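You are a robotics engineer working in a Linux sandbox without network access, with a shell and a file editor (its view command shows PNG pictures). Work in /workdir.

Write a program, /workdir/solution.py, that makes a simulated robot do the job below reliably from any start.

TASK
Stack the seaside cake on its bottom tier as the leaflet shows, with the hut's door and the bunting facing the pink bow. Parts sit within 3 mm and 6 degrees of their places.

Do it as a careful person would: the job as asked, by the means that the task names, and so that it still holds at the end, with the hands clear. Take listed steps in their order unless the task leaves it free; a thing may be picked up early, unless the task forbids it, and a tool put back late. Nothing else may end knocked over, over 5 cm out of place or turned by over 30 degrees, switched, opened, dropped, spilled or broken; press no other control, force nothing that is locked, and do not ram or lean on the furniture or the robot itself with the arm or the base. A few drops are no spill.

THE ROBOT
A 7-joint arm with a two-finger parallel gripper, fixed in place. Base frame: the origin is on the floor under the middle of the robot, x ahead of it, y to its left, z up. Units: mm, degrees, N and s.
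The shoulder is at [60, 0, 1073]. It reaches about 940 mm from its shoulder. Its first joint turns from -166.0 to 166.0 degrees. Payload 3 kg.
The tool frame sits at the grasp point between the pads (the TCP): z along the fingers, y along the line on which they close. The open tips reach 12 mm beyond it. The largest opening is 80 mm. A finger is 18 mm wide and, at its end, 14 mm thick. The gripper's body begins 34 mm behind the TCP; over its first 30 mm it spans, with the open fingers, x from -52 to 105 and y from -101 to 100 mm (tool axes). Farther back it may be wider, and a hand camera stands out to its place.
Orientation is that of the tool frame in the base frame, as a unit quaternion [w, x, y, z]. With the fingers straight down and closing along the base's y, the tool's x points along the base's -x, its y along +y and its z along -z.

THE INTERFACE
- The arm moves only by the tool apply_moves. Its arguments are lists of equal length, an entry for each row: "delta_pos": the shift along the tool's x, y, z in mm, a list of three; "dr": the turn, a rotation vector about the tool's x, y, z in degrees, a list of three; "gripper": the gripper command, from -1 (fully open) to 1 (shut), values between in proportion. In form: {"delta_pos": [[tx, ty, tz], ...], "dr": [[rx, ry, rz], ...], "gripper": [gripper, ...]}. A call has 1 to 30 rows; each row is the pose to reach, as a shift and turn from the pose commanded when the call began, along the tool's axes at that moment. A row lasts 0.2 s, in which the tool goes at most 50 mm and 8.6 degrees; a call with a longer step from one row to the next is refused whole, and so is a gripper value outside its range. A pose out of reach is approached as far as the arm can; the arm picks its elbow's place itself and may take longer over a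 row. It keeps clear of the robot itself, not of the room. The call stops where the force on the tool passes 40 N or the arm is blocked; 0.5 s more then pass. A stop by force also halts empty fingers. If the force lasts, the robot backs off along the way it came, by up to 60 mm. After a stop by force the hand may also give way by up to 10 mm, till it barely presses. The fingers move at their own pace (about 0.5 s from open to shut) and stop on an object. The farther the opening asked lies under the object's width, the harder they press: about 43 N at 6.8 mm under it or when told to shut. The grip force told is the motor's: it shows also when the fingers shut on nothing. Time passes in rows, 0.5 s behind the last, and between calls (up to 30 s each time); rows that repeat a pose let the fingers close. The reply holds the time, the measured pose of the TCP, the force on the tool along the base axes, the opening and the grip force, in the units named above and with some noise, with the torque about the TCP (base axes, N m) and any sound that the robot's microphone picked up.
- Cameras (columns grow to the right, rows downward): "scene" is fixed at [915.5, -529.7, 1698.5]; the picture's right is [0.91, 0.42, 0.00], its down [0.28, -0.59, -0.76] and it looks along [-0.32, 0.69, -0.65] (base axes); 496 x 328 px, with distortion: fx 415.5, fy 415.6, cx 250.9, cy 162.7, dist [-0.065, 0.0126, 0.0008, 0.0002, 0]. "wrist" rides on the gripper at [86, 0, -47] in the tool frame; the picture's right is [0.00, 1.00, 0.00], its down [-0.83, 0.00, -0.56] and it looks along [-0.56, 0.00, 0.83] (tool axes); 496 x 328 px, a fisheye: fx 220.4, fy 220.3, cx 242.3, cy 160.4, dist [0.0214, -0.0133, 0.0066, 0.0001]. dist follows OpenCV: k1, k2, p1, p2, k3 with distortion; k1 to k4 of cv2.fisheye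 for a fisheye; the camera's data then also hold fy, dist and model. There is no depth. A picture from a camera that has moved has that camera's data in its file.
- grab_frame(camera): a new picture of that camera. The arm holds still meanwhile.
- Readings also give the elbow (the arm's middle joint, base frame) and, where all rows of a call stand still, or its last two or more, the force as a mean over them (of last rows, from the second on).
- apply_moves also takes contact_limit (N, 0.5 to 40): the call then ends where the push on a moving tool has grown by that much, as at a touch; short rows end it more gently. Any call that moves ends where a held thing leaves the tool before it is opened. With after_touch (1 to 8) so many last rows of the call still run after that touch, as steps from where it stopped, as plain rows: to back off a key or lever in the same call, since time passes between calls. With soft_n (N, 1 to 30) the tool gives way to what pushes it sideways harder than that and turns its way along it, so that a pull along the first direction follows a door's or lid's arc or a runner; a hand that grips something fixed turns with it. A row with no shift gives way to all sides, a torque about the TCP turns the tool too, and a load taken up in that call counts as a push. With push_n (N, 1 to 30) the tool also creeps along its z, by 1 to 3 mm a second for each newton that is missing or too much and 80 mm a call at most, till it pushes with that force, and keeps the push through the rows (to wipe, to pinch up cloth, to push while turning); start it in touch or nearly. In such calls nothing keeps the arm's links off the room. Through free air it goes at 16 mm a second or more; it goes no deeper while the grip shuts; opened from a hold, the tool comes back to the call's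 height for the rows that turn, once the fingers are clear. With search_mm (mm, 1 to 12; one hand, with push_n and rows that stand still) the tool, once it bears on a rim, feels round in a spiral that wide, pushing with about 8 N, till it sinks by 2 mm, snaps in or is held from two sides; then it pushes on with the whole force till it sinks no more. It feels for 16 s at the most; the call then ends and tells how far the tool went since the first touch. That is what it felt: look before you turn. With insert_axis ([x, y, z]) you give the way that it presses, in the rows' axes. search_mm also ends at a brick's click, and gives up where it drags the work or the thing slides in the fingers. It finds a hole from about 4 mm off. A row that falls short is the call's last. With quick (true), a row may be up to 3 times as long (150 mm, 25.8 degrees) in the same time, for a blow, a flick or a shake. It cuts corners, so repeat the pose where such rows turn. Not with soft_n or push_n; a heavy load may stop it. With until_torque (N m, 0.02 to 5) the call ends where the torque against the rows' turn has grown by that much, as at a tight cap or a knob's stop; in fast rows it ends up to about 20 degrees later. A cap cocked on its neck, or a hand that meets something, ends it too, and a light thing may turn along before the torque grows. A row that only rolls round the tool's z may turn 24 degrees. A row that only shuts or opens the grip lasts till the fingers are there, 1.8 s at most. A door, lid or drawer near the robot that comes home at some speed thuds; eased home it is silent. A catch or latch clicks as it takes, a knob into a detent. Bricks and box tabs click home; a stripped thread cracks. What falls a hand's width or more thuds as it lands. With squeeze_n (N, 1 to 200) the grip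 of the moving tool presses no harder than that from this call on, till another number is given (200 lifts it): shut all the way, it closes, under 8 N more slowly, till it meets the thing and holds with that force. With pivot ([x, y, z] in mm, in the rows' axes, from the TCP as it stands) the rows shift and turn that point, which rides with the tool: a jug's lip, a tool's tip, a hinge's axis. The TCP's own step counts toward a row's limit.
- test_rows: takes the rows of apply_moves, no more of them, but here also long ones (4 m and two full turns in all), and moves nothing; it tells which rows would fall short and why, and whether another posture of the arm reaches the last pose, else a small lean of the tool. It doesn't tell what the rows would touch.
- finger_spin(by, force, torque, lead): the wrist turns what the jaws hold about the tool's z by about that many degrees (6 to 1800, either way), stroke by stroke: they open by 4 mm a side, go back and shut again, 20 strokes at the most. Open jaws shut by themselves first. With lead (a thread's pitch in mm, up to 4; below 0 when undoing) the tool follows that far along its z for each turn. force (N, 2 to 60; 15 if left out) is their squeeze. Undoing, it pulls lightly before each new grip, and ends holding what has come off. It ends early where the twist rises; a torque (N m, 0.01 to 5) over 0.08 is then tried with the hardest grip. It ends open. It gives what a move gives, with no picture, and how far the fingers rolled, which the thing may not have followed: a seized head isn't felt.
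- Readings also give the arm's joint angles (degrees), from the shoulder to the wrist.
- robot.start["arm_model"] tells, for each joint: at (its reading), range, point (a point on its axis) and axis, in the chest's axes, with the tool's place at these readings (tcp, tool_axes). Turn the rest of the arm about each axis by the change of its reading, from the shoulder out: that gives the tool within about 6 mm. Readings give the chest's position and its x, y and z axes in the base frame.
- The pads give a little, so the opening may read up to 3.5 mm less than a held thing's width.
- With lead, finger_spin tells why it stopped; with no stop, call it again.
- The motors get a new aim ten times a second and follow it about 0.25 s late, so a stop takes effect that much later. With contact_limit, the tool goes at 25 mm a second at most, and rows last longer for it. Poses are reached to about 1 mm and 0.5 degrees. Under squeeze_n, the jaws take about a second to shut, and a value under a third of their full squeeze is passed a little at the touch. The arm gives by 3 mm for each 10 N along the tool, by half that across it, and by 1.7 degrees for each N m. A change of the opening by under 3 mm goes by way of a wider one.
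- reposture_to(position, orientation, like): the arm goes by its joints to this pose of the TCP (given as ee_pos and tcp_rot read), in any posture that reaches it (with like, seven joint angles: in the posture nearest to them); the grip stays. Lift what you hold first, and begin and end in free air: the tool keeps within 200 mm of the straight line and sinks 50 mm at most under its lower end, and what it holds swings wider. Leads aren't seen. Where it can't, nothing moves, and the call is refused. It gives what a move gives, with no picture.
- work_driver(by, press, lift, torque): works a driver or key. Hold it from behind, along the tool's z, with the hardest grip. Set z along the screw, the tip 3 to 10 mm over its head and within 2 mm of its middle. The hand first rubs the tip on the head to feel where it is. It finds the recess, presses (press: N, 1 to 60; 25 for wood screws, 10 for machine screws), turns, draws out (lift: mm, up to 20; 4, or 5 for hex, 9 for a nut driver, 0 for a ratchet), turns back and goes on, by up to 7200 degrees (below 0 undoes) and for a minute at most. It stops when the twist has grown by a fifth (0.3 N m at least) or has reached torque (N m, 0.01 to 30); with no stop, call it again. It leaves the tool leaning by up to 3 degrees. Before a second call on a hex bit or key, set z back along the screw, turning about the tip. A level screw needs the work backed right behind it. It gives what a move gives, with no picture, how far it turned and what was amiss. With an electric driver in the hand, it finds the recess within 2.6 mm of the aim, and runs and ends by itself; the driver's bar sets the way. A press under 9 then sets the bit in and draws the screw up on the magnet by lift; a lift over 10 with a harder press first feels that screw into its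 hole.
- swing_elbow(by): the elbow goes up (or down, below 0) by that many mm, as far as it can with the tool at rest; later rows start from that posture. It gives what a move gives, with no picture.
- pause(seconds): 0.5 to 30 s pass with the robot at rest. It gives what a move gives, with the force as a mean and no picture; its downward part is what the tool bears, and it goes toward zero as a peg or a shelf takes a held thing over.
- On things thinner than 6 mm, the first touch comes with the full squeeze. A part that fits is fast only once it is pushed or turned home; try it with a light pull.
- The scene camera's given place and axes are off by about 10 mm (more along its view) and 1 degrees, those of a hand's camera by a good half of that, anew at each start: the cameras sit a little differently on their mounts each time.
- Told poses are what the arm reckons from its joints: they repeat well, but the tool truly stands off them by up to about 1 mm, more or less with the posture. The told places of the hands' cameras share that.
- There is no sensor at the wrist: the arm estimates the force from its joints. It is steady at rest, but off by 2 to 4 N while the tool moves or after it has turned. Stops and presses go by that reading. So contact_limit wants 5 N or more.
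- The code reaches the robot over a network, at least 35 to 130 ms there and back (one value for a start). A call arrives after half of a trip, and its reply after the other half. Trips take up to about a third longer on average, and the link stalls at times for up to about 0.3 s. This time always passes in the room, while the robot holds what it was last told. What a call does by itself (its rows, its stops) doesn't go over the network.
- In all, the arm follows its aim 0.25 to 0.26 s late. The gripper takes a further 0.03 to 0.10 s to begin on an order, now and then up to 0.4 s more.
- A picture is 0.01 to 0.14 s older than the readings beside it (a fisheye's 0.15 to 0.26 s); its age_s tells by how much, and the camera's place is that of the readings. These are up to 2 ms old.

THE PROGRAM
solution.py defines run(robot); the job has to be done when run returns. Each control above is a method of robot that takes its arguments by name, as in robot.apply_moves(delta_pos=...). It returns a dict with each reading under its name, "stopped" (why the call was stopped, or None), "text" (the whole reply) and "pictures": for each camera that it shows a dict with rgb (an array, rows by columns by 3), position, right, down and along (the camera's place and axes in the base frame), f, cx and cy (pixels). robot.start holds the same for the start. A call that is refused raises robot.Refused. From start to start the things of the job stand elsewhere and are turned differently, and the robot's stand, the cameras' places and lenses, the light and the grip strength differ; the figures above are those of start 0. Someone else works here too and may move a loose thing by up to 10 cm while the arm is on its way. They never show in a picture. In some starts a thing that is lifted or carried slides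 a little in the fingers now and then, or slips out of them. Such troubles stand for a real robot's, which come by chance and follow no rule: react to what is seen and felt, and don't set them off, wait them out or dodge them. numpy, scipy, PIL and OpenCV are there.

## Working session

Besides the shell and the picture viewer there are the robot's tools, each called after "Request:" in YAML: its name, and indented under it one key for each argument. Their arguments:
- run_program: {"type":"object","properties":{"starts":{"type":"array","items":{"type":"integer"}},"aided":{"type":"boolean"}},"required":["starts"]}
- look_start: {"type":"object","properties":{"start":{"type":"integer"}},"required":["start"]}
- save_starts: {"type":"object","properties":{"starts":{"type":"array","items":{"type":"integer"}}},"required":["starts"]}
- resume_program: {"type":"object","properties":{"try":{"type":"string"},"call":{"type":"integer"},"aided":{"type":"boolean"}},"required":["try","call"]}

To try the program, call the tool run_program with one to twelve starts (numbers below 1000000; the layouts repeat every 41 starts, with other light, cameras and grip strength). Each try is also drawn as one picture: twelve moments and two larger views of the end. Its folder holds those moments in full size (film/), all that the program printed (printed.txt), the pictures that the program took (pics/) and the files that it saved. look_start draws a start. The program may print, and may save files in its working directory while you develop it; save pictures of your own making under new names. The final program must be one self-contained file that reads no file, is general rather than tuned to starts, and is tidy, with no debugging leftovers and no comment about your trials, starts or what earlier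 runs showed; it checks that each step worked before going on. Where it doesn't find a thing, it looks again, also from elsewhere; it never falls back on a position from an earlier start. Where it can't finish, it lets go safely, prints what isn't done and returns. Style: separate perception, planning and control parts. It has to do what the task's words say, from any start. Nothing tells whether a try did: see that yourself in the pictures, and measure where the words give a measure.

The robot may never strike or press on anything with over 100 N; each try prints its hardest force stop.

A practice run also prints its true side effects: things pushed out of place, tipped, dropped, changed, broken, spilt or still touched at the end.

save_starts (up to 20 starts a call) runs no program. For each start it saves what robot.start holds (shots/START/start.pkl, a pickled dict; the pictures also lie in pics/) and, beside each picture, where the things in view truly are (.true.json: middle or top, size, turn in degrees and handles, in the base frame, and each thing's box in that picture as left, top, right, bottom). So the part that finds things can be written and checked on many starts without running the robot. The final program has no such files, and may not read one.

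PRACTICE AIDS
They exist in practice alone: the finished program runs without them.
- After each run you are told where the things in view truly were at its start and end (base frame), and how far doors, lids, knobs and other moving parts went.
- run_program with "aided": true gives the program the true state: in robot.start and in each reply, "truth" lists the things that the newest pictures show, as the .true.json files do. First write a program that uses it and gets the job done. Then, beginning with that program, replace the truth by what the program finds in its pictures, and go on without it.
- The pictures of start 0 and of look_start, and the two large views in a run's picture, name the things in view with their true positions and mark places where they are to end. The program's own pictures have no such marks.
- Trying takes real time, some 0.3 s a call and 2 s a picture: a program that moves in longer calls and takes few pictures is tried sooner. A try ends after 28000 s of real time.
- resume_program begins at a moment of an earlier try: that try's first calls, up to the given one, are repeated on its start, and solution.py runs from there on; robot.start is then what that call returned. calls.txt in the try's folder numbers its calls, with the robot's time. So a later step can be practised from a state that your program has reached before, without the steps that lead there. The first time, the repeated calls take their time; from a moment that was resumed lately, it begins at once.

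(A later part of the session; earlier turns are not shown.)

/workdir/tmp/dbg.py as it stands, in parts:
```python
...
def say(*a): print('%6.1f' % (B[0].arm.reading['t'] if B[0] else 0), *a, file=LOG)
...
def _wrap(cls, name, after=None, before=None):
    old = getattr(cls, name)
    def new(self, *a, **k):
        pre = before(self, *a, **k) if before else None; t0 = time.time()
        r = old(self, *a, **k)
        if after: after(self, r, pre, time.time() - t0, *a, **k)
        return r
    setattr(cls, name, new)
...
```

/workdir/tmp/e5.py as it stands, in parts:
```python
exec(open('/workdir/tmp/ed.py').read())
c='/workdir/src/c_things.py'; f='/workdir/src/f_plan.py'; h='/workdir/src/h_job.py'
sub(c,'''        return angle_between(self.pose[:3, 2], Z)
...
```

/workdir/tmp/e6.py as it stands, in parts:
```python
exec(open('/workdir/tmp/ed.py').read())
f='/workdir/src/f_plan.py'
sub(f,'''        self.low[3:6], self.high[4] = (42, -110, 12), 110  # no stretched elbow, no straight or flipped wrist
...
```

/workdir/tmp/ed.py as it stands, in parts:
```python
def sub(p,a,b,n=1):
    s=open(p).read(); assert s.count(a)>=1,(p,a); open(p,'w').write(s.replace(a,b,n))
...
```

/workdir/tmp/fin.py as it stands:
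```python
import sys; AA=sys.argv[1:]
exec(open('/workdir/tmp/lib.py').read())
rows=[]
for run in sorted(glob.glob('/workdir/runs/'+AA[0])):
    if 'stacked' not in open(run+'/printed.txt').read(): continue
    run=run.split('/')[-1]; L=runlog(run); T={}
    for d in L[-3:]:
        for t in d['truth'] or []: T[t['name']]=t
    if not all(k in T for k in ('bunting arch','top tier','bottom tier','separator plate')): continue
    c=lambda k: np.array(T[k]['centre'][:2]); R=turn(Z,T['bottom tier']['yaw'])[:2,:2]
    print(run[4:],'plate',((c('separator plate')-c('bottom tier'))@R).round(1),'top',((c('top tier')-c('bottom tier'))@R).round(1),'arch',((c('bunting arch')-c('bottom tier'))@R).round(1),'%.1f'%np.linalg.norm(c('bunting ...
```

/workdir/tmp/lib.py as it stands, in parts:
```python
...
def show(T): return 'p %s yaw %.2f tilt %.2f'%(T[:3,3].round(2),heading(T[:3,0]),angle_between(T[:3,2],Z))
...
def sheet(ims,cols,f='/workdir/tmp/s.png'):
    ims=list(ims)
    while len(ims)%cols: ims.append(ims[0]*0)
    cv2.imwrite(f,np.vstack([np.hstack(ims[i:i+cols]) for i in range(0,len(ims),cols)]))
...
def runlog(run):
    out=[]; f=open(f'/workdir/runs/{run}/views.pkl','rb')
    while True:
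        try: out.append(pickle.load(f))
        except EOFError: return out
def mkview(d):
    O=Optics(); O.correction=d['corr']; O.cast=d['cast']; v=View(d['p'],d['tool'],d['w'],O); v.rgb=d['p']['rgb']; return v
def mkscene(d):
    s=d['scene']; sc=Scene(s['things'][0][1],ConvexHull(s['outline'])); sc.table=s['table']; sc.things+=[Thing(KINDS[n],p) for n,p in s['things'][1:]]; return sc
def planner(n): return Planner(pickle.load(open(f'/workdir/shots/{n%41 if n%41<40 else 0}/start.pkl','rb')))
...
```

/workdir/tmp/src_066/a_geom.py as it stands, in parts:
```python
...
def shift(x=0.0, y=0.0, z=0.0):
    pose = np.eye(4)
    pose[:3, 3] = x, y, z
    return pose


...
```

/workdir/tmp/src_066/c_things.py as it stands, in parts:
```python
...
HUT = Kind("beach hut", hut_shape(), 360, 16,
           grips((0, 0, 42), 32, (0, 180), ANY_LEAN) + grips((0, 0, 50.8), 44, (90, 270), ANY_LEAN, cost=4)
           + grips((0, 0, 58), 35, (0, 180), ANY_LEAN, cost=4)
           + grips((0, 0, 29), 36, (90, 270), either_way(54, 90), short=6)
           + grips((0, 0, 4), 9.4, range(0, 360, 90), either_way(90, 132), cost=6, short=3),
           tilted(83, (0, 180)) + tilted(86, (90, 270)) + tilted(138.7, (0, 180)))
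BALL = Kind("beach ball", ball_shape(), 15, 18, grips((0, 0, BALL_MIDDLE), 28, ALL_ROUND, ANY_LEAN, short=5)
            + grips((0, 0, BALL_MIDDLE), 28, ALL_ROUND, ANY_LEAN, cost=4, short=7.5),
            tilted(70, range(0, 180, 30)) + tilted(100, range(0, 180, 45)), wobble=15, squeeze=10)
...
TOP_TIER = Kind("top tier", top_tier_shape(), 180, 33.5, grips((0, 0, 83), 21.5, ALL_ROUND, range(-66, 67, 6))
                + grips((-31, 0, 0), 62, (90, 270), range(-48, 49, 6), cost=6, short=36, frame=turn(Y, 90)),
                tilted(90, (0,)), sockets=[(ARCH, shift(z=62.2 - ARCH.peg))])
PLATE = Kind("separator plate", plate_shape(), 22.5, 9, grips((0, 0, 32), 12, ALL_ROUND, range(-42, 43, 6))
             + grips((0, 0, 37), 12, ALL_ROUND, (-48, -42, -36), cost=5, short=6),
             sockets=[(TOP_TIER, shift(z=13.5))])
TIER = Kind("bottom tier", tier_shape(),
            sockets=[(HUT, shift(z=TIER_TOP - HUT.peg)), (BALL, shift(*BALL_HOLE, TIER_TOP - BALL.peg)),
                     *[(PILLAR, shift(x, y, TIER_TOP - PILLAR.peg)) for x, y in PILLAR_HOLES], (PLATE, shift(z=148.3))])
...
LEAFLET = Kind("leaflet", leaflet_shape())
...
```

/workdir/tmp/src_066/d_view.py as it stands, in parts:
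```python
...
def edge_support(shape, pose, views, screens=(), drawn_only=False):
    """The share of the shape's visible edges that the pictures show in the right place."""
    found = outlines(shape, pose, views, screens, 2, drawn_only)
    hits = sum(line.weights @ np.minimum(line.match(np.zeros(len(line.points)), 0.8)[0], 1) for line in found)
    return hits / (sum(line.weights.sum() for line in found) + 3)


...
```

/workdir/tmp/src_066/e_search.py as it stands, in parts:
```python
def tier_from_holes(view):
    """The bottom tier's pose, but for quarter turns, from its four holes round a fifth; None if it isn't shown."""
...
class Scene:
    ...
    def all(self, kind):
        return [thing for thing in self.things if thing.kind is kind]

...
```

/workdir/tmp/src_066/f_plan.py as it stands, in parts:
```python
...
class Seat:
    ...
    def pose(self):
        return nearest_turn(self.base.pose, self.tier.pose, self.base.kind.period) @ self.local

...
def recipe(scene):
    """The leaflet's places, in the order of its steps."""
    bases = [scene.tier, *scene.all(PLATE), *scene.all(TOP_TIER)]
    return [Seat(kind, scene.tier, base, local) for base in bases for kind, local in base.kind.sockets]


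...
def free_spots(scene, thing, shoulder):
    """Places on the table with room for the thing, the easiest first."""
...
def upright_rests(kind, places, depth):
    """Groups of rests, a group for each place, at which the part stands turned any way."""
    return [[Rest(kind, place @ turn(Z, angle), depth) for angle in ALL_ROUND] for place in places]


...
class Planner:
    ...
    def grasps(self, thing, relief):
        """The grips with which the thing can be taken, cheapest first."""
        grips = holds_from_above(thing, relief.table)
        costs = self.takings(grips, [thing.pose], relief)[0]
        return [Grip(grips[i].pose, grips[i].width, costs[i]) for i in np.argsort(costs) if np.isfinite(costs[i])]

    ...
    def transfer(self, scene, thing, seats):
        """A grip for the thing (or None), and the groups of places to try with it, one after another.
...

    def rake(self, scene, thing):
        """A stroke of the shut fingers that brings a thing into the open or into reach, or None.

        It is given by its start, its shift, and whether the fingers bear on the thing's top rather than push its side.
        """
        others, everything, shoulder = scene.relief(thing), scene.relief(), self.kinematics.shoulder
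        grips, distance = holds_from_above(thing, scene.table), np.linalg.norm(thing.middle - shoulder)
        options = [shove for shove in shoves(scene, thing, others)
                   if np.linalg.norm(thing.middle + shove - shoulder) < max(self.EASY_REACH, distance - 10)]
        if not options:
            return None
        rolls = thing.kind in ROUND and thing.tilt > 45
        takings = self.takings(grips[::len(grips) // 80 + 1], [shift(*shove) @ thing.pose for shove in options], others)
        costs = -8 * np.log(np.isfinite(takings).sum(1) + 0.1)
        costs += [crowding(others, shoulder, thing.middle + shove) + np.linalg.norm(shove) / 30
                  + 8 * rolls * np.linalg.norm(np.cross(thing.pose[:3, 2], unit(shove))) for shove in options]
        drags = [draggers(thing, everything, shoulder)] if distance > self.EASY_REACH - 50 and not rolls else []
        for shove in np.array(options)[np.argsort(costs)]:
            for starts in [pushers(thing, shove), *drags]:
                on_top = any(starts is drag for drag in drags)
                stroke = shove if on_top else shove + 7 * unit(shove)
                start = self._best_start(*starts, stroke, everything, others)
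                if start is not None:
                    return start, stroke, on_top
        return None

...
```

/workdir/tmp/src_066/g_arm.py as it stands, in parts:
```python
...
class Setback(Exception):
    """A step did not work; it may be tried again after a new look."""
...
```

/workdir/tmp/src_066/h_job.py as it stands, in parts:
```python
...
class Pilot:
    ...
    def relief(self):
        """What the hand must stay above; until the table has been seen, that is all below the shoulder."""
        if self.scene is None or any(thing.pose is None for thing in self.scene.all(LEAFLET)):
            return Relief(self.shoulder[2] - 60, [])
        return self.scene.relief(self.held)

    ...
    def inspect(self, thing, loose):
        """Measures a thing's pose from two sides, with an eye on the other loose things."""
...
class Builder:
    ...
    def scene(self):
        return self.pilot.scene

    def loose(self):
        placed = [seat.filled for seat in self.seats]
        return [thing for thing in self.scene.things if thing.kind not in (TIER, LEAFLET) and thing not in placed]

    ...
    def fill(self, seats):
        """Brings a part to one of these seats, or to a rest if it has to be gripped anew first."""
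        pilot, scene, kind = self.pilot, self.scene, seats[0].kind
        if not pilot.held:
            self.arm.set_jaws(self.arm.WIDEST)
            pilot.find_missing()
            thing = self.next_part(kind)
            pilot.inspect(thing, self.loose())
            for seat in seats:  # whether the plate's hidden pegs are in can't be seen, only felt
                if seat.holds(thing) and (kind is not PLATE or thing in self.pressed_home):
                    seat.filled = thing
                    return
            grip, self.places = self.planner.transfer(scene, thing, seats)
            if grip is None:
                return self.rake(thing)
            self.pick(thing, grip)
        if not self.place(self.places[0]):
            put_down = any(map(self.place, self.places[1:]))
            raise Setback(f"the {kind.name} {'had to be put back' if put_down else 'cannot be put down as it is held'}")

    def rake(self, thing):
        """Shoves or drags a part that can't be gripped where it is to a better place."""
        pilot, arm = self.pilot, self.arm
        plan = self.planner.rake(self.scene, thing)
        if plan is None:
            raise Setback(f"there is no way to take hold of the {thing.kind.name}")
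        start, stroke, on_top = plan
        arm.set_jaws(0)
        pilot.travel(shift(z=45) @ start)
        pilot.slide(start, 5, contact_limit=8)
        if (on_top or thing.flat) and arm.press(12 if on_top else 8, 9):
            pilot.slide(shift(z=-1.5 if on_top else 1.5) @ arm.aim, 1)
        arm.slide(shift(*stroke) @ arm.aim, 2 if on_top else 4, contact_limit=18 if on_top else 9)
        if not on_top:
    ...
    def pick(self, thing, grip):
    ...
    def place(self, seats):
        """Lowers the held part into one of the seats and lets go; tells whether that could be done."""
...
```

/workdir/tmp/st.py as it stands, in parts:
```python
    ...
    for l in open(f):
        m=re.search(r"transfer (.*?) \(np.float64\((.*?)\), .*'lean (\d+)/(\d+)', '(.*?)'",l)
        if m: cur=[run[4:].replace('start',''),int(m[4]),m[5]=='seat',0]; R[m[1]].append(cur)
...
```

View /workdir/tmp/s.png

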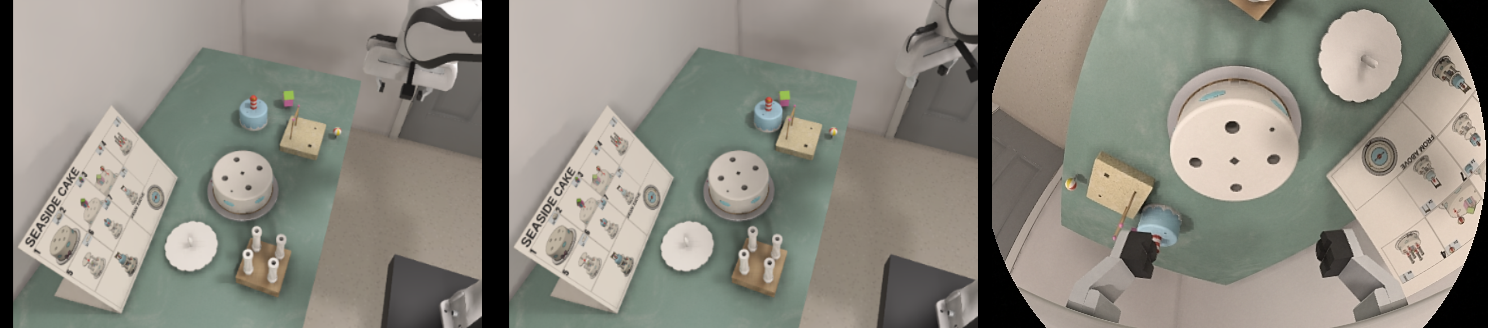

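```bash
cd /workdir && cat > tmp/e1.py <<'EOF'
exec(open('/workdir/tmp/ed.py').read())
F,H='/workdir/src/f_plan.py','/workdir/src/h_job.py'
sub(F,'''    def rake(self, scene, thing):''','''    def blocker(self, scene, thing, loose):
        """Of the loose parts that can stand on the table, the one that bars the most grips on the thing, or None."""
        others = [other for other in loose if other.kind in (BALL, PLATE, TOP_TIER) and other is not thing]
        return max([None, *others], key=lambda other: len(self.grasps(thing, scene.relief(thing, other))))

    def clearing(self, scene, blocker, thing):
        """A grip (or None) and the places to try for setting a part down well away from the thing."""
        spots = free_spots(scene, blocker, self.kinematics.shoulder)
        spots = spots[np.argsort(np.linalg.norm(spots - thing.middle, axis=1) < 250, kind="stable")[:3]]
        groups = upright_rests(blocker.kind, [shift(*spot) for spot in spots], 0)
        return self.transfer(scene, blocker, [rest for group in groups for rest in group])

    def rake(self, scene, thing):''')
sub(H,'''            grip, self.places = self.planner.transfer(scene, thing, seats)
            if grip is None:
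                return self.rake(thing)
            self.pick(thing, grip)
        if not self.place(self.places[0]):
            put_down = any(map(self.place, self.places[1:]))
            raise Setback(f"the {kind.name} {'had to be put back' if put_down else 'cannot be put down as it is held'}")
''','''            grip, self.places = self.planner.transfer(scene, thing, seats)
            if grip:
                self.pick(thing, grip)
            elif not self.pick_blocker(thing):
                return self.rake(thing)
        name = pilot.held.kind.name
        if not self.place(self.places[0]):
            put_down = any(map(self.place, self.places[1:]))
            raise Setback(f"the {name} {'had to be put back' if put_down else 'cannot be put down as it is held'}")

    def pick_blocker(self, thing):
        """Takes up a part that keeps the hand from the thing, to set it aside; tells whether there was one to take."""
        blocker = self.planner.blocker(self.scene, thing, self.loose())
        if blocker is None:
            return False
        self.pilot.inspect(blocker, self.loose())
        grip, self.places = self.planner.clearing(self.scene, blocker, thing)
        if grip:
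            self.pick(blocker, grip)
        return bool(grip)
''')
sub(H,'''"""Brings a part to one of these seats, or to a rest if it has to be gripped anew first."""''','''"""Brings a part to one of these seats, or first to a rest to be gripped anew, or first makes way to it."""''')
EOF
python3 tmp/e1.py && cat >> tmp/dbg.py <<'EOF'
_wrap(Planner, 'blocker', lambda s, r, p, dt, sc, th, lo: say('rake? blocker', th.kind.name, r and r.kind.name, '%.1fs' % dt))
EOF
python3 tmp/mkres.py 067_start438 12 && ./mk.sh tmp/res.py
```

```text
55 96.1 s grab_frame
2185 /workdir/solution.py
```

Request:
resume_program:
  try: "067_start438"
  call: 55
  aided: true

```text
start 438: the program ran to its end; ended at 826 s after 481 calls; force stops 0; side effects: none; picture: runs/068_start438/film.png
truly, at the start (base frame, mm): bottom tier middle [220.0, 685.0, 780.0], turned 174.0 degrees; cake pillar middle [-27.0, 513.0, 801.0], turned 0.0 degrees; cake pillar middle [37.0, 513.0, 801.0], turned 0.0 degrees; cake pillar middle [-27.0, 577.0, 801.0], turned 0.0 degrees; cake pillar middle [37.0, 577.0, 801.0], turned 0.0 degrees; separator plate middle [-4.0, 754.0, 763.0], turned 2.0 degrees; top tier middle [514.0, 754.0, 796.0], turned 158.0 degrees; beach hut middle [628.0, 658.0, 775.0], turned 26.0 degrees; beach ball middle [531.0, 452.0, 762.0], turned 0.0 degrees; bunting arch middle [485.0, 596.0, 799.0], turned 0.0 degrees
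truly, at the end (base frame, mm): bottom tier middle [220.0, 684.0, 780.0], turned 174.0 degrees; cake pillar middle [186.0, 726.0, 839.0], turned -124.0 degrees; cake pillar middle [178.0, 650.0, 839.0], turned -120.0 degrees; cake pillar middle [253.0, 643.0, 839.0], turned 174.0 degrees; separator plate middle [219.0, 684.0, 911.0], turned -96.0 degrees; top tier middle [219.0, 684.0, 957.0], turned -6.0 degrees; beach hut middle [219.0, 685.0, 839.0], turned 174.0 degrees; beach ball middle [151.0, 692.0, 824.0], turned 99.0 degrees; bunting arch middle [220.0, 686.0, 998.0], turned 174.0 degrees
Setback: the top tier slipped out of the fingers.
Setback: the cake pillar slipped out of the fingers.
undone []
```

```bash
cd /workdir && head -24 runs/068_start438/trace.txt | sed 's/np.float64//' | cut -c1-170; echo; grep -n -B3 -A12 "arch doesn't sit" runs/067_start428/trace.txt | sed 's/np.float64//' | cut -c1-190; OMP_NUM_THREADS=1 python3 tmp/fin.py '067_*'; grep -h SAG runs/067*/trace.txt | cut -c1-170
```

```text
 106.9 stages 2 [-2. -1. -7.] [ 33.  62.  22.  50. -11.  62. -48.] [ 44.  61.   0.  50.  10.  62. -55.]
 109.7 locate beach hut [0, 1] True p[628.8 657.6 740.4] y26.1 t0.0 0.87 ERR [ 0.8 -0.4  0.6] y0 t0 1.0s
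 109.7 transfer beach hut None 0.5s
 109.7 rake? blocker beach hut top tier 0.5s
 119.8 locate top tier [2, 3] True p[528.3 688.  740.4] y-15.5 t0.0 0.89 ERR [0.3 0.  0.4] y0 t0 2.3s
 119.8 transfer top tier ((2.1), 21.5, 'lean 18/18', 'p[-300.2  524.9  740.4] y0.0 t0.0') 1.0s
 130.1 stages 2 [ -7.  -1. -15.] [  37.   56.   29.   70.  -38.   44. -150.] [  57.   52.    0.   72.   -6.   39. -164.]
 143.7 picked top tier v 4 w 21.6
 151.6    follow stopped in row 28: the held thing left the tool; the commanded pose is {} [-260.7, 524.8, 851.0] w 0.0
 151.6 SETBACK the top tier slipped out of the fingers v 4
 156.2 stages 2 [ 0. -1. -5.] [110.  17. -28. 109.   5.  52.  44.] [ 84.  15.   0. 109.  -6.  52.  50.]
 164.2 locate top tier [5, 6] True p[-197.5  568.5  820.7] y74.3 t133.4 0.80 ERR [ 0.5 -1.1  1.2] y-36 t133 4.4s
 178.4 stages 2 [-0. -2. -5.] [ 64.  63. -20.  48.   9.  63.  48.] [ 55.  61.   0.  49. -10.  63.  55.]
 181.4 locate beach hut [7, 8] True p[628.5 657.5 740.4] y26.2 t0.0 0.88 ERR [ 0.5 -0.5  0.7] y0 t0 1.0s
 181.4 transfer beach hut ((9.1), 35, 'lean 30/30', 'seat') 0.5s
 189.3 stages 2 [-4. -0. -8.] [  38.   60.   20.   67.  -50.   34. -124.] [  51.   58.    0.   69.  -26.   28. -135.]
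 202.9 picked beach hut v 9 w 35.6
 213.5 sight 10 hand [-0.4  0.4  0.1 -0.1  0.2  0.1] 0.91 base [ 0.4  0.  -0.  -0.1] 0.94 w 35.6 ERR [-0.9  0.2  0.3] y-1 t0
 215.7 sight 11 hand [-0.6  0.3 -0.5 -0.   0.  -0. ] 0.93 base [-0.2 -0.3  0.   0. ] 0.93 w 35.6 ERR [0.1 0.4 0.6] y-1 t0
 228.7 press 24 12 False went 21.8 side [ 0.4 -0.8] [1.3, 1.4, 2.7]
 233.3 released beach hut v 12 [ 0.3  0.5 -0.  -0.  -0.   0.1] 0.93 ERR [0.2 1.  0.7] y-1 t0
 245.1 locate beach ball [13, 14] True p[531.4 452.7 740.4] y90.9 t0.0 0.85 ERR [0.4 0.7 0.8] y1 t0 1.2s
 245.1 transfer beach ball ((0.0), 28, 'lean 0/0', 'seat') 1.6s
 263.0 picked beach ball v 15 w 26.3

114- 836.4 sight 80 hand [-0.2 -0.1 -0.7  0.1  0.1  0.1] 0.76 base [-0.8 -0.6 -0.   0. ] 0.79 w 4.4 ERR [0.2 0.  0.4] y-0 t0
115- 839.0 sight 81 hand [ 0.4 -0.3  0.1  0.  -0.1 -0.1] 0.81 base [-0.6  0.  -0.   0.1] 0.78 w 4.4 ERR [0.6 0.5 1. ] y-0 t0
116- 846.9 press 28 8 False went 23.7 side [-0.3  0.6] [0.0, 0.0, 0.5]
117: 852.4 SETBACK the bunting arch doesn't sit in its place v 82
118- 873.6 locate bunting arch [85, 86] True p[619.7 360.7 943.8] y147.8 t2.1 0.74 ERR [-0.6  0.2  0.3] y-0 t2 0.5s
start428 plate [0. 0.] top [-0.3 -1.4] arch [0. 0.] 0.0 on top 1.4 tilt 2 yaw 1.0
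start429 plate [-0.5  0.9] top [-1.4  0.4] arch [-1.   1.7] 2.0 on top 1.4 tilt 1 yaw -1.0
start430 plate [-0.7  0.7] top [-0.7  0.7] arch [0. 0.] 0.0 on top 1.0 tilt 1 yaw 0.0
start431 plate [0. 0.] top [0.9 0.4] arch [0.5 1.3] 1.4 on top 1.0 tilt 1 yaw 1.0
start432 plate [0. 0.] top [0. 0.] arch [-0.  -2.2] 2.2 on top 2.2 tilt 3 yaw 0.0
start433 plate [0. 0.] top [-1. -0.] arch [-1. -1.] 1.4 on top 1.0 tilt 1 yaw 0.0
start434 plate [-0.8 -0.6] top [0. 0.] arch [0.1 1.4] 1.4 on top 1.4 tilt 2 yaw 0.0
start435 plate [0. 0.] top [ 0. -1.] arch [0. 1.] 1.0 on top 2.0 tilt 2 yaw 0.0
start436 plate [0. 0.] top [0. 0.] arch [-0. -1.] 1.0 on top 1.0 tilt 1 yaw 0.0
start437 plate [ 0.9 -1.1] top [-0.1 -1. ] arch [0. 0.] 0.0 on top 1.0 tilt 2 yaw 1.0
start439 plate [0. 0.] top [-0.5  0.9] arch [-0.9 -0.5] 1.0 on top 1.4 tilt 1 yaw 0.0
```

```bash
cd /workdir && cat > tmp/e1.py <<'EOF'
exec(open('/workdir/tmp/ed.py').read())
F='/workdir/src/f_plan.py'
sub(F,'''        spots = spots[np.argsort(np.linalg.norm(spots - thing.middle, axis=1) < 250, kind="stable")[:3]]
        groups = upright_rests(blocker.kind, [shift(*spot) for spot in spots], 0)
''','''        ways, gaps = (np.linalg.norm(spots - each.middle, axis=1) for each in (blocker, thing))
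        groups = upright_rests(blocker.kind, [shift(*spot) for spot in spots[np.lexsort((ways, gaps < 250))[:3]]], 0)
''')
sub(F,'''for setting a part down well away from the thing.''','''for setting a part down nearby, but well away from the thing.''')
EOF
python3 tmp/e1.py && cat > tmp/q21.py <<'EOF'
exec(open('/workdir/tmp/lib.py').read())
L=runlog('067_start438'); sc=mkscene(L[-2]); pl=planner(438); hut=sc.all(HUT)[0]
print(pl.transfer(sc,hut,recipe(sc)[:1])[0]); b=pl.blocker(sc,hut,[t for t in sc.things if t.kind not in (TIER,LEAFLET)]); print(b.kind.name)
g,places=pl.clearing(sc,b,hut); print(g.cost,{tuple(r.pose[:2,3].round()) for r in places[0]})
EOF
OMP_NUM_THREADS=1 python3 tmp/q21.py; ./mk.sh; awk 'length>120' src/*.py
```

```text
None
top tier
2.913996869476184 {(np.float64(460.0), np.float64(845.0)), (np.float64(420.0), np.float64(805.0)), (np.float64(380.0), np.float64(805.0))}
2166 /workdir/solution.py
```

Request:
run_program:
  starts: [440,441,442,443,444,445,446,447,448,449,450,451]
  aided: true

```text
start 440: the program ran to its end; ended at 655 s after 437 calls; force stops 0; side effects: none; picture: runs/069_start440/film.png
truly, at the start (base frame, mm): bottom tier middle [191.0, 539.0, 780.0], turned -28.0 degrees; cake pillar middle [-77.0, 463.0, 801.0], turned 0.0 degrees; cake pillar middle [-13.0, 463.0, 801.0], turned 0.0 degrees; cake pillar middle [-77.0, 527.0, 801.0], turned 0.0 degrees; cake pillar middle [-13.0, 527.0, 801.0], turned 0.0 degrees; separator plate middle [-190.0, 642.0, 763.0], turned -86.0 degrees; top tier middle [331.0, 782.0, 796.0], turned -51.0 degrees; beach hut middle [571.0, 554.0, 757.0], turned -47.0 degrees; beach ball middle [590.0, 474.0, 750.0], turned 89.0 degrees; bunting arch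 middle [435.0, 546.0, 799.0], turned 0.0 degrees
truly, at the end (base frame, mm): bottom tier middle [192.0, 538.0, 780.0], turned -28.0 degrees; cake pillar middle [243.0, 554.0, 839.0], turned -26.0 degrees; cake pillar middle [176.0, 590.0, 839.0], turned -27.0 degrees; cake pillar middle [207.0, 486.0, 839.0], turned -31.0 degrees; cake pillar middle [140.0, 522.0, 839.0], turned -28.0 degrees; separator plate middle [191.0, 538.0, 911.0], turned -28.0 degrees; top tier middle [191.0, 538.0, 957.0], turned 152.0 degrees; beach hut middle [192.0, 538.0, 839.0], turned -28.0 degrees; beach ball middle [252.0, 506.0, 824.0], turned 152.0 degrees; bunting arch middle [192.0, 539.0, 998.0], turned -28.0 degrees
The cake is stacked.

start 441: the program ran to its end; ended at 667 s after 453 calls; force stops 0; side effects: none; picture: runs/069_start441/film.png
truly, at the start (base frame, mm): bottom tier middle [679.0, 323.0, 780.0], turned 111.0 degrees; cake pillar middle [379.0, 417.0, 801.0], turned -45.0 degrees; cake pillar middle [424.0, 372.0, 801.0], turned -45.0 degrees; cake pillar middle [424.0, 463.0, 801.0], turned -45.0 degrees; cake pillar middle [469.0, 417.0, 801.0], turned -45.0 degrees; separator plate middle [519.0, 561.0, 763.0], turned 127.0 degrees; top tier middle [919.0, 218.0, 796.0], turned -60.0 degrees; beach hut middle [914.0, 14.0, 775.0], turned 142.0 degrees; beach ball middle [530.0, 178.0, 762.0], turned 40.0 degrees; bunting arch middle [800.0, 114.0, 799.0], turned -45.0 degrees
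truly, at the end (base frame, mm): bottom tier middle [678.0, 323.0, 780.0], turned 111.0 degrees; cake pillar middle [728.0, 301.0, 839.0], turned -158.0 degrees; cake pillar middle [700.0, 372.0, 839.0], turned 118.0 degrees; cake pillar middle [657.0, 274.0, 839.0], turned 143.0 degrees; cake pillar middle [629.0, 345.0, 839.0], turned 111.0 degrees; separator plate middle [679.0, 324.0, 911.0], turned -159.0 degrees; top tier middle [679.0, 324.0, 957.0], turned 111.0 degrees; beach hut middle [678.0, 324.0, 839.0], turned 111.0 degrees; beach ball middle [654.0, 388.0, 824.0], turned 81.0 degrees; bunting arch middle [678.0, 324.0, 998.0], turned 111.0 degrees
Setback: the bottom tier wasn't seen well enough.
The cake is stacked.

start 442: the program ran to its end; ended at 630 s after 420 calls; force stops 0; side effects: none; picture: runs/069_start442/film.png
truly, at the start (base frame, mm): bottom tier middle [561.0, 362.0, 780.0], turned 67.0 degrees; cake pillar middle [308.0, 488.0, 801.0], turned -45.0 degrees; cake pillar middle [354.0, 443.0, 801.0], turned -45.0 degrees; cake pillar middle [354.0, 533.0, 801.0], turned -45.0 degrees; cake pillar middle [399.0, 488.0, 801.0], turned -45.0 degrees; separator plate middle [398.0, 681.0, 763.0], turned 162.0 degrees; top tier middle [812.0, 246.0, 796.0], turned -48.0 degrees; beach hut middle [771.0, 455.0, 775.0], turned -159.0 degrees; beach ball middle [700.0, 41.0, 762.0], turned 19.0 degrees; bunting arch middle [729.0, 185.0, 799.0], turned -45.0 degrees
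truly, at the end (base frame, mm): bottom tier middle [561.0, 362.0, 780.0], turned 67.0 degrees; cake pillar middle [540.0, 412.0, 839.0], turned 67.0 degrees; cake pillar middle [611.0, 383.0, 839.0], turned 69.0 degrees; cake pillar middle [511.0, 342.0, 839.0], turned 67.0 degrees; cake pillar middle [581.0, 313.0, 839.0], turned 70.0 degrees; separator plate middle [561.0, 363.0, 911.0], turned -113.0 degrees; top tier middle [561.0, 363.0, 957.0], turned -113.0 degrees; beach hut middle [562.0, 363.0, 839.0], turned 67.0 degrees; beach ball middle [588.0, 426.0, 824.0], turned 4.0 degrees; bunting arch middle [562.0, 362.0, 998.0], turned 67.0 degrees
Setback: the separator plate isn't where it was.
The cake is stacked.

start 443: the program ran to its end; ended at 633 s after 419 calls; force stops 0; side effects: none; picture: runs/069_start443/film.png
truly, at the start (base frame, mm): bottom tier middle [542.0, 378.0, 780.0], turned -35.0 degrees; cake pillar middle [273.0, 453.0, 801.0], turned -45.0 degrees; cake pillar middle [318.0, 407.0, 801.0], turned -45.0 degrees; cake pillar middle [318.0, 498.0, 801.0], turned -45.0 degrees; cake pillar middle [363.0, 453.0, 801.0], turned -45.0 degrees; separator plate middle [419.0, 582.0, 763.0], turned 145.0 degrees; top tier middle [804.0, 414.0, 796.0], turned -148.0 degrees; beach hut middle [506.0, 148.0, 775.0], turned 6.0 degrees; beach ball middle [376.0, 318.0, 762.0], turned 55.0 degrees; bunting arch middle [694.0, 149.0, 799.0], turned -45.0 degrees
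truly, at the end (base frame, mm): bottom tier middle [542.0, 377.0, 780.0], turned -35.0 degrees; cake pillar middle [595.0, 387.0, 839.0], turned 41.0 degrees; cake pillar middle [489.0, 367.0, 839.0], turned 40.0 degrees; cake pillar middle [552.0, 324.0, 839.0], turned -34.0 degrees; separator plate middle [542.0, 376.0, 911.0], turned 56.0 degrees; top tier middle [542.0, 376.0, 957.0], turned -34.0 degrees; beach hut middle [543.0, 377.0, 839.0], turned -35.0 degrees; beach ball middle [599.0, 338.0, 824.0], turned -21.0 degrees; bunting arch middle [542.0, 377.0, 998.0], turned -34.0 degrees
Setback: the top tier isn't where it was.
The cake is stacked.

start 444: the program ran to its end; ended at 606 s after 400 calls; force stops 0; side effects: none; picture: runs/069_start444/film.png
truly, at the start (base frame, mm): bottom tier middle [150.0, 653.0, 780.0], turned 178.0 degrees; cake pillar middle [-77.0, 463.0, 801.0], turned 0.0 degrees; cake pillar middle [-13.0, 463.0, 801.0], turned 0.0 degrees; cake pillar middle [-77.0, 527.0, 801.0], turned 0.0 degrees; cake pillar middle [-13.0, 527.0, 801.0], turned 0.0 degrees; separator plate middle [-93.0, 688.0, 763.0], turned -80.0 degrees; top tier middle [424.0, 730.0, 796.0], turned -17.0 degrees; beach hut middle [547.0, 404.0, 775.0], turned 67.0 degrees; beach ball middle [543.0, 552.0, 762.0], turned -83.0 degrees; bunting arch middle [435.0, 546.0, 799.0], turned 0.0 degrees
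truly, at the end (base frame, mm): bottom tier middle [150.0, 652.0, 780.0], turned 179.0 degrees; cake pillar middle [189.0, 689.0, 839.0], turned 179.0 degrees; cake pillar middle [111.0, 615.0, 839.0], turned 175.0 degrees; cake pillar middle [187.0, 613.0, 839.0], turned -115.0 degrees; separator plate middle [150.0, 652.0, 911.0], turned -91.0 degrees; top tier middle [150.0, 652.0, 957.0], turned 178.0 degrees; beach hut middle [150.0, 652.0, 839.0], turned 179.0 degrees; beach ball middle [81.0, 654.0, 824.0], turned 88.0 degrees; bunting arch middle [151.0, 652.0, 997.0], turned 178.0 degrees
The cake is stacked.

start 445: the program ran to its end; ended at 580 s after 404 calls; force stops 0; side effects: none; picture: runs/069_start445/film.png
truly, at the start (base frame, mm): bottom tier middle [311.0, 553.0, 780.0], turned -55.0 degrees; cake pillar middle [25.0, 629.0, 801.0], turned -45.0 degrees; cake pillar middle [70.0, 584.0, 801.0], turned -45.0 degrees; cake pillar middle [70.0, 675.0, 801.0], turned -45.0 degrees; cake pillar middle [116.0, 629.0, 801.0], turned -45.0 degrees; separator plate middle [152.0, 788.0, 763.0], turned 32.0 degrees; top tier middle [587.0, 348.0, 796.0], turned 126.0 degrees; beach hut middle [403.0, 181.0, 775.0], turned 99.0 degrees; beach ball middle [603.0, 535.0, 762.0], turned 35.0 degrees; bunting arch middle [446.0, 326.0, 799.0], turned -45.0 degrees
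truly, at the end (base frame, mm): bottom tier middle [311.0, 553.0, 780.0], turned -55.0 degrees; cake pillar middle [364.0, 543.0, 839.0], turned -60.0 degrees; cake pillar middle [321.0, 606.0, 839.0], turned -58.0 degrees; cake pillar middle [301.0, 500.0, 839.0], turned -49.0 degrees; cake pillar middle [258.0, 563.0, 839.0], turned -55.0 degrees; separator plate middle [311.0, 553.0, 911.0], turned 35.0 degrees; top tier middle [311.0, 553.0, 957.0], turned 124.0 degrees; beach hut middle [311.0, 553.0, 839.0], turned -55.0 degrees; beach ball middle [350.0, 497.0, 824.0], turned 20.0 degrees; bunting arch middle [311.0, 554.0, 998.0], turned -56.0 degrees
The cake is stacked.

start 446: the program ran to its end; ended at 547 s after 388 calls; force stops 0; side effects: none; picture: runs/069_start446/film.png
truly, at the start (base frame, mm): bottom tier middle [549.0, 266.0, 780.0], turned -52.0 degrees; cake pillar middle [344.0, 382.0, 801.0], turned -45.0 degrees; cake pillar middle [389.0, 337.0, 801.0], turned -45.0 degrees; cake pillar middle [389.0, 427.0, 801.0], turned -45.0 degrees; cake pillar middle [434.0, 382.0, 801.0], turned -45.0 degrees; separator plate middle [446.0, 530.0, 763.0], turned 38.0 degrees; top tier middle [922.0, 192.0, 796.0], turned -112.0 degrees; beach hut middle [810.0, 298.0, 775.0], turned 53.0 degrees; beach ball middle [660.0, 20.0, 762.0], turned -152.0 degrees; bunting arch middle [765.0, 79.0, 799.0], turned -45.0 degrees
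truly, at the end (base frame, mm): bottom tier middle [548.0, 267.0, 780.0], turned -52.0 degrees; cake pillar middle [555.0, 320.0, 839.0], turned -59.0 degrees; cake pillar middle [495.0, 273.0, 839.0], turned -54.0 degrees; cake pillar middle [542.0, 214.0, 839.0], turned -51.0 degrees; separator plate middle [549.0, 267.0, 911.0], turned -52.0 degrees; top tier middle [548.0, 267.0, 957.0], turned 129.0 degrees; beach hut middle [549.0, 267.0, 839.0], turned -52.0 degrees; beach ball middle [592.0, 213.0, 824.0], turned -97.0 degrees; bunting arch middle [549.0, 268.0, 998.0], turned -51.0 degrees
The cake is stacked.

start 447: the program ran to its end; ended at 767 s after 475 calls; force stops 0; side effects: none; picture: runs/069_start447/film.png
truly, at the start (base frame, mm): bottom tier middle [499.0, 284.0, 780.0], turned 62.0 degrees; cake pillar middle [308.0, 417.0, 801.0], turned -45.0 degrees; cake pillar middle [354.0, 372.0, 801.0], turned -45.0 degrees; cake pillar middle [354.0, 462.0, 801.0], turned -45.0 degrees; cake pillar middle [399.0, 417.0, 801.0], turned -45.0 degrees; separator plate middle [435.0, 583.0, 763.0], turned 53.0 degrees; top tier middle [884.0, 334.0, 796.0], turned 168.0 degrees; beach hut middle [617.0, 148.0, 775.0], turned -30.0 degrees; beach ball middle [805.0, 107.0, 762.0], turned -112.0 degrees; bunting arch middle [729.0, 114.0, 799.0], turned -45.0 degrees
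truly, at the end (base frame, mm): bottom tier middle [497.0, 283.0, 780.0], turned 62.0 degrees; cake pillar middle [482.0, 335.0, 839.0], turned 70.0 degrees; cake pillar middle [446.0, 268.0, 839.0], turned -155.0 degrees; cake pillar middle [513.0, 232.0, 839.0], turned 59.0 degrees; separator plate middle [497.0, 284.0, 911.0], turned 152.0 degrees; top tier middle [497.0, 285.0, 957.0], turned -118.0 degrees; bunting arch middle [496.0, 284.0, 997.0], turned 62.0 degrees
Setback: the beach hut isn't where it was.
The cake is stacked.

start 448: the program ran to its end; ended at 582 s after 393 calls; force stops 0; side effects: none; picture: runs/069_start448/film.png
truly, at the start (base frame, mm): bottom tier middle [232.0, 652.0, 780.0], turned 35.0 degrees; cake pillar middle [-77.0, 513.0, 801.0], turned 0.0 degrees; cake pillar middle [-13.0, 513.0, 801.0], turned 0.0 degrees; cake pillar middle [-77.0, 577.0, 801.0], turned 0.0 degrees; cake pillar middle [-13.0, 577.0, 801.0], turned 0.0 degrees; separator plate middle [-62.0, 712.0, 763.0], turned 2.0 degrees; top tier middle [576.0, 628.0, 796.0], turned -77.0 degrees; beach hut middle [435.0, 452.0, 775.0], turned 93.0 degrees; beach ball middle [311.0, 467.0, 762.0], turned -29.0 degrees; bunting arch middle [435.0, 596.0, 799.0], turned 0.0 degrees
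truly, at the end (base frame, mm): bottom tier middle [232.0, 652.0, 780.0], turned 35.0 degrees; cake pillar middle [285.0, 643.0, 839.0], turned 33.0 degrees; cake pillar middle [242.0, 705.0, 839.0], turned 80.0 degrees; cake pillar middle [223.0, 599.0, 839.0], turned 80.0 degrees; cake pillar middle [179.0, 661.0, 839.0], turned 41.0 degrees; separator plate middle [232.0, 652.0, 911.0], turned 35.0 degrees; top tier middle [232.0, 651.0, 957.0], turned 35.0 degrees; beach hut middle [232.0, 652.0, 839.0], turned 35.0 degrees; bunting arch middle [231.0, 652.0, 998.0], turned 35.0 degrees
The cake is stacked.

start 449: the program ran to its end; ended at 704 s after 464 calls; force stops 0; side effects: none; picture: runs/069_start449/film.png
truly, at the start (base frame, mm): bottom tier middle [486.0, 391.0, 780.0], turned -36.0 degrees; cake pillar middle [238.0, 488.0, 801.0], turned -45.0 degrees; cake pillar middle [283.0, 443.0, 801.0], turned -45.0 degrees; cake pillar middle [283.0, 533.0, 801.0], turned -45.0 degrees; cake pillar middle [328.0, 488.0, 801.0], turned -45.0 degrees; separator plate middle [382.0, 648.0, 763.0], turned 55.0 degrees; top tier middle [802.0, 282.0, 796.0], turned 159.0 degrees; beach hut middle [590.0, 293.0, 757.0], turned 14.0 degrees; beach ball middle [491.0, 139.0, 762.0], turned -98.0 degrees; bunting arch middle [658.0, 185.0, 799.0], turned -45.0 degrees
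truly, at the end (base frame, mm): bottom tier middle [486.0, 391.0, 780.0], turned -35.0 degrees; cake pillar middle [477.0, 444.0, 839.0], turned 55.0 degrees; cake pillar middle [432.0, 382.0, 839.0], turned -30.0 degrees; cake pillar middle [495.0, 338.0, 839.0], turned -35.0 degrees; separator plate middle [486.0, 392.0, 911.0], turned 55.0 degrees; top tier middle [486.0, 391.0, 957.0], turned 145.0 degrees; beach hut middle [486.0, 391.0, 839.0], turned -35.0 degrees; beach ball middle [542.0, 351.0, 824.0], turned -125.0 degrees; bunting arch middle [485.0, 390.0, 998.0], turned -35.0 degrees
Setback: the beach hut isn't where it was.
The cake is stacked.

start 450: the program ran to its end; ended at 599 s after 398 calls; force stops 0; side effects: none; picture: runs/069_start450/film.png
truly, at the start (base frame, mm): bottom tier middle [236.0, 627.0, 780.0], turned 90.0 degrees; cake pillar middle [-27.0, 463.0, 801.0], turned 0.0 degrees; cake pillar middle [37.0, 463.0, 801.0], turned 0.0 degrees; cake pillar middle [-27.0, 527.0, 801.0], turned 0.0 degrees; cake pillar middle [37.0, 527.0, 801.0], turned 0.0 degrees; separator plate middle [3.0, 668.0, 763.0], turned -12.0 degrees; top tier middle [431.0, 676.0, 796.0], turned 104.0 degrees; beach hut middle [317.0, 463.0, 775.0], turned 7.0 degrees; beach ball middle [591.0, 583.0, 762.0], turned 167.0 degrees; bunting arch middle [485.0, 546.0, 799.0], turned 0.0 degrees
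truly, at the end (base frame, mm): bottom tier middle [235.0, 626.0, 780.0], turned 90.0 degrees; cake pillar middle [274.0, 664.0, 839.0], turned 89.0 degrees; cake pillar middle [197.0, 588.0, 839.0], turned 89.0 degrees; cake pillar middle [273.0, 588.0, 839.0], turned 89.0 degrees; separator plate middle [236.0, 626.0, 911.0], turned 0.0 degrees; top tier middle [236.0, 625.0, 957.0], turned -90.0 degrees; beach hut middle [236.0, 626.0, 839.0], turned 90.0 degrees; beach ball middle [236.0, 695.0, 824.0], turned -16.0 degrees; bunting arch middle [237.0, 625.0, 998.0], turned 90.0 degrees
The cake is stacked.

start 451: the program ran to its end; ended at 594 s after 393 calls; force stops 0; side effects: none; picture: runs/069_start451/film.png
truly, at the start (base frame, mm): bottom tier middle [463.0, 381.0, 780.0], turned -54.0 degrees; cake pillar middle [237.0, 488.0, 801.0], turned -45.0 degrees; cake pillar middle [283.0, 443.0, 801.0], turned -45.0 degrees; cake pillar middle [283.0, 533.0, 801.0], turned -45.0 degrees; cake pillar middle [328.0, 488.0, 801.0], turned -45.0 degrees; separator plate middle [376.0, 641.0, 763.0], turned -116.0 degrees; top tier middle [795.0, 256.0, 796.0], turned 84.0 degrees; beach hut middle [583.0, 85.0, 775.0], turned 121.0 degrees; beach ball middle [680.0, 351.0, 762.0], turned -107.0 degrees; bunting arch middle [658.0, 185.0, 799.0], turned -45.0 degrees
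truly, at the end (base frame, mm): bottom tier middle [461.0, 380.0, 780.0], turned -53.0 degrees; cake pillar middle [454.0, 327.0, 839.0], turned -56.0 degrees; cake pillar middle [409.0, 388.0, 839.0], turned -54.0 degrees; separator plate middle [462.0, 380.0, 911.0], turned 37.0 degrees; top tier middle [462.0, 380.0, 957.0], turned 127.0 degrees; beach ball middle [503.0, 325.0, 824.0], turned -11.0 degrees; bunting arch middle [463.0, 381.0, 998.0], turned -53.0 degrees
The cake is stacked.
```

```bash
cd /workdir && head -8 runs/069_start441/trace.txt | cut -c1-170; grep -l "seen well enough\|disagree" runs/0[3-6]*/printed.txt; grep -h SAG runs/069*/trace.txt | cut -c1-170; cat > tmp/q22.py <<'EOF'
exec(open('/workdir/tmp/lib.py').read())
L=runlog('069_start441')[:8]; ims=[]
for n,d in enumerate(L):
    v=mkview(d); p=tier_from_holes(v); print(n,round(d['t']),p is not None and show(p),p is not None and round(edge_support(TIER.shape,p,[v]),2)); ims.append(v.rgb[:,:,::-1])
sheet(ims[:6],3)
EOF
OMP_NUM_THREADS=1 python3 tmp/q22.py
```

```text
  12.3 SETBACK the bottom tier wasn't seen well enough v 2
  22.7 gauge p[682.1 319.  740. ] y110.3 t0.0 [ 0.6  -0.02  5.35  0.07 -0.03 -0.  ] [-0.04  0.02]
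  22.7 locate top tier [3, 4, 5] True p[922.2 211.8 740. ] y-156.2 t0.0 0.71 ERR [ 3.2 -6.2  0. ] y84 t0 7.7s
  22.7 locate foam block [3, 4, 5] True p[774.8  84.6 740. ] y-45.5 t0.0 0.76  2.7s
  22.7 locate pillar block [3, 4, 5] True p[428.  415.2 740. ] y-45.6 t0.0 0.70  3.1s
  22.7 locate cake pillar [3, 4, 5] True p[427.7 370.4 743.8] y-45.9 t0.4 0.74 ERR [ 3.3 -1.8  0.6] y-1 t0 2.9s
  22.7 locate cake pillar [3, 4, 5] True p[382.7 416.1 744.2] y-45.9 t0.4 0.74 ERR [ 3.4 -1.3  1. ] y-1 t0 3.0s
  22.7 locate cake pillar [3, 4, 5] True p[472.9 414.9 743.8] y-45.6 t0.1 0.64 ERR [ 3.9 -2.2  0.5] y-1 t0 2.1s
runs/035_start318/printed.txt
runs/069_start441/printed.txt
0 4 False False
1 8 p [679.69 317.86 743.63] yaw 20.28 tilt 0.22 0.79
2 12 p [681.42 317.59 744.92] yaw 20.36 tilt 0.26 0.76
3 15 p [681.58 317.64 744.87] yaw 20.40 tilt 0.29 0.79
4 19 p [679.99 317.9  743.35] yaw 20.25 tilt 0.30 0.75
5 23 p [678.2  317.08 746.33] yaw 20.38 tilt 0.25 0.75
6 41 p [676.58 321.46 739.43] yaw 20.25 tilt 0.23 0.86
7 46 p [677.37 319.98 739.11] yaw 20.46 tilt 0.51 0.74
```

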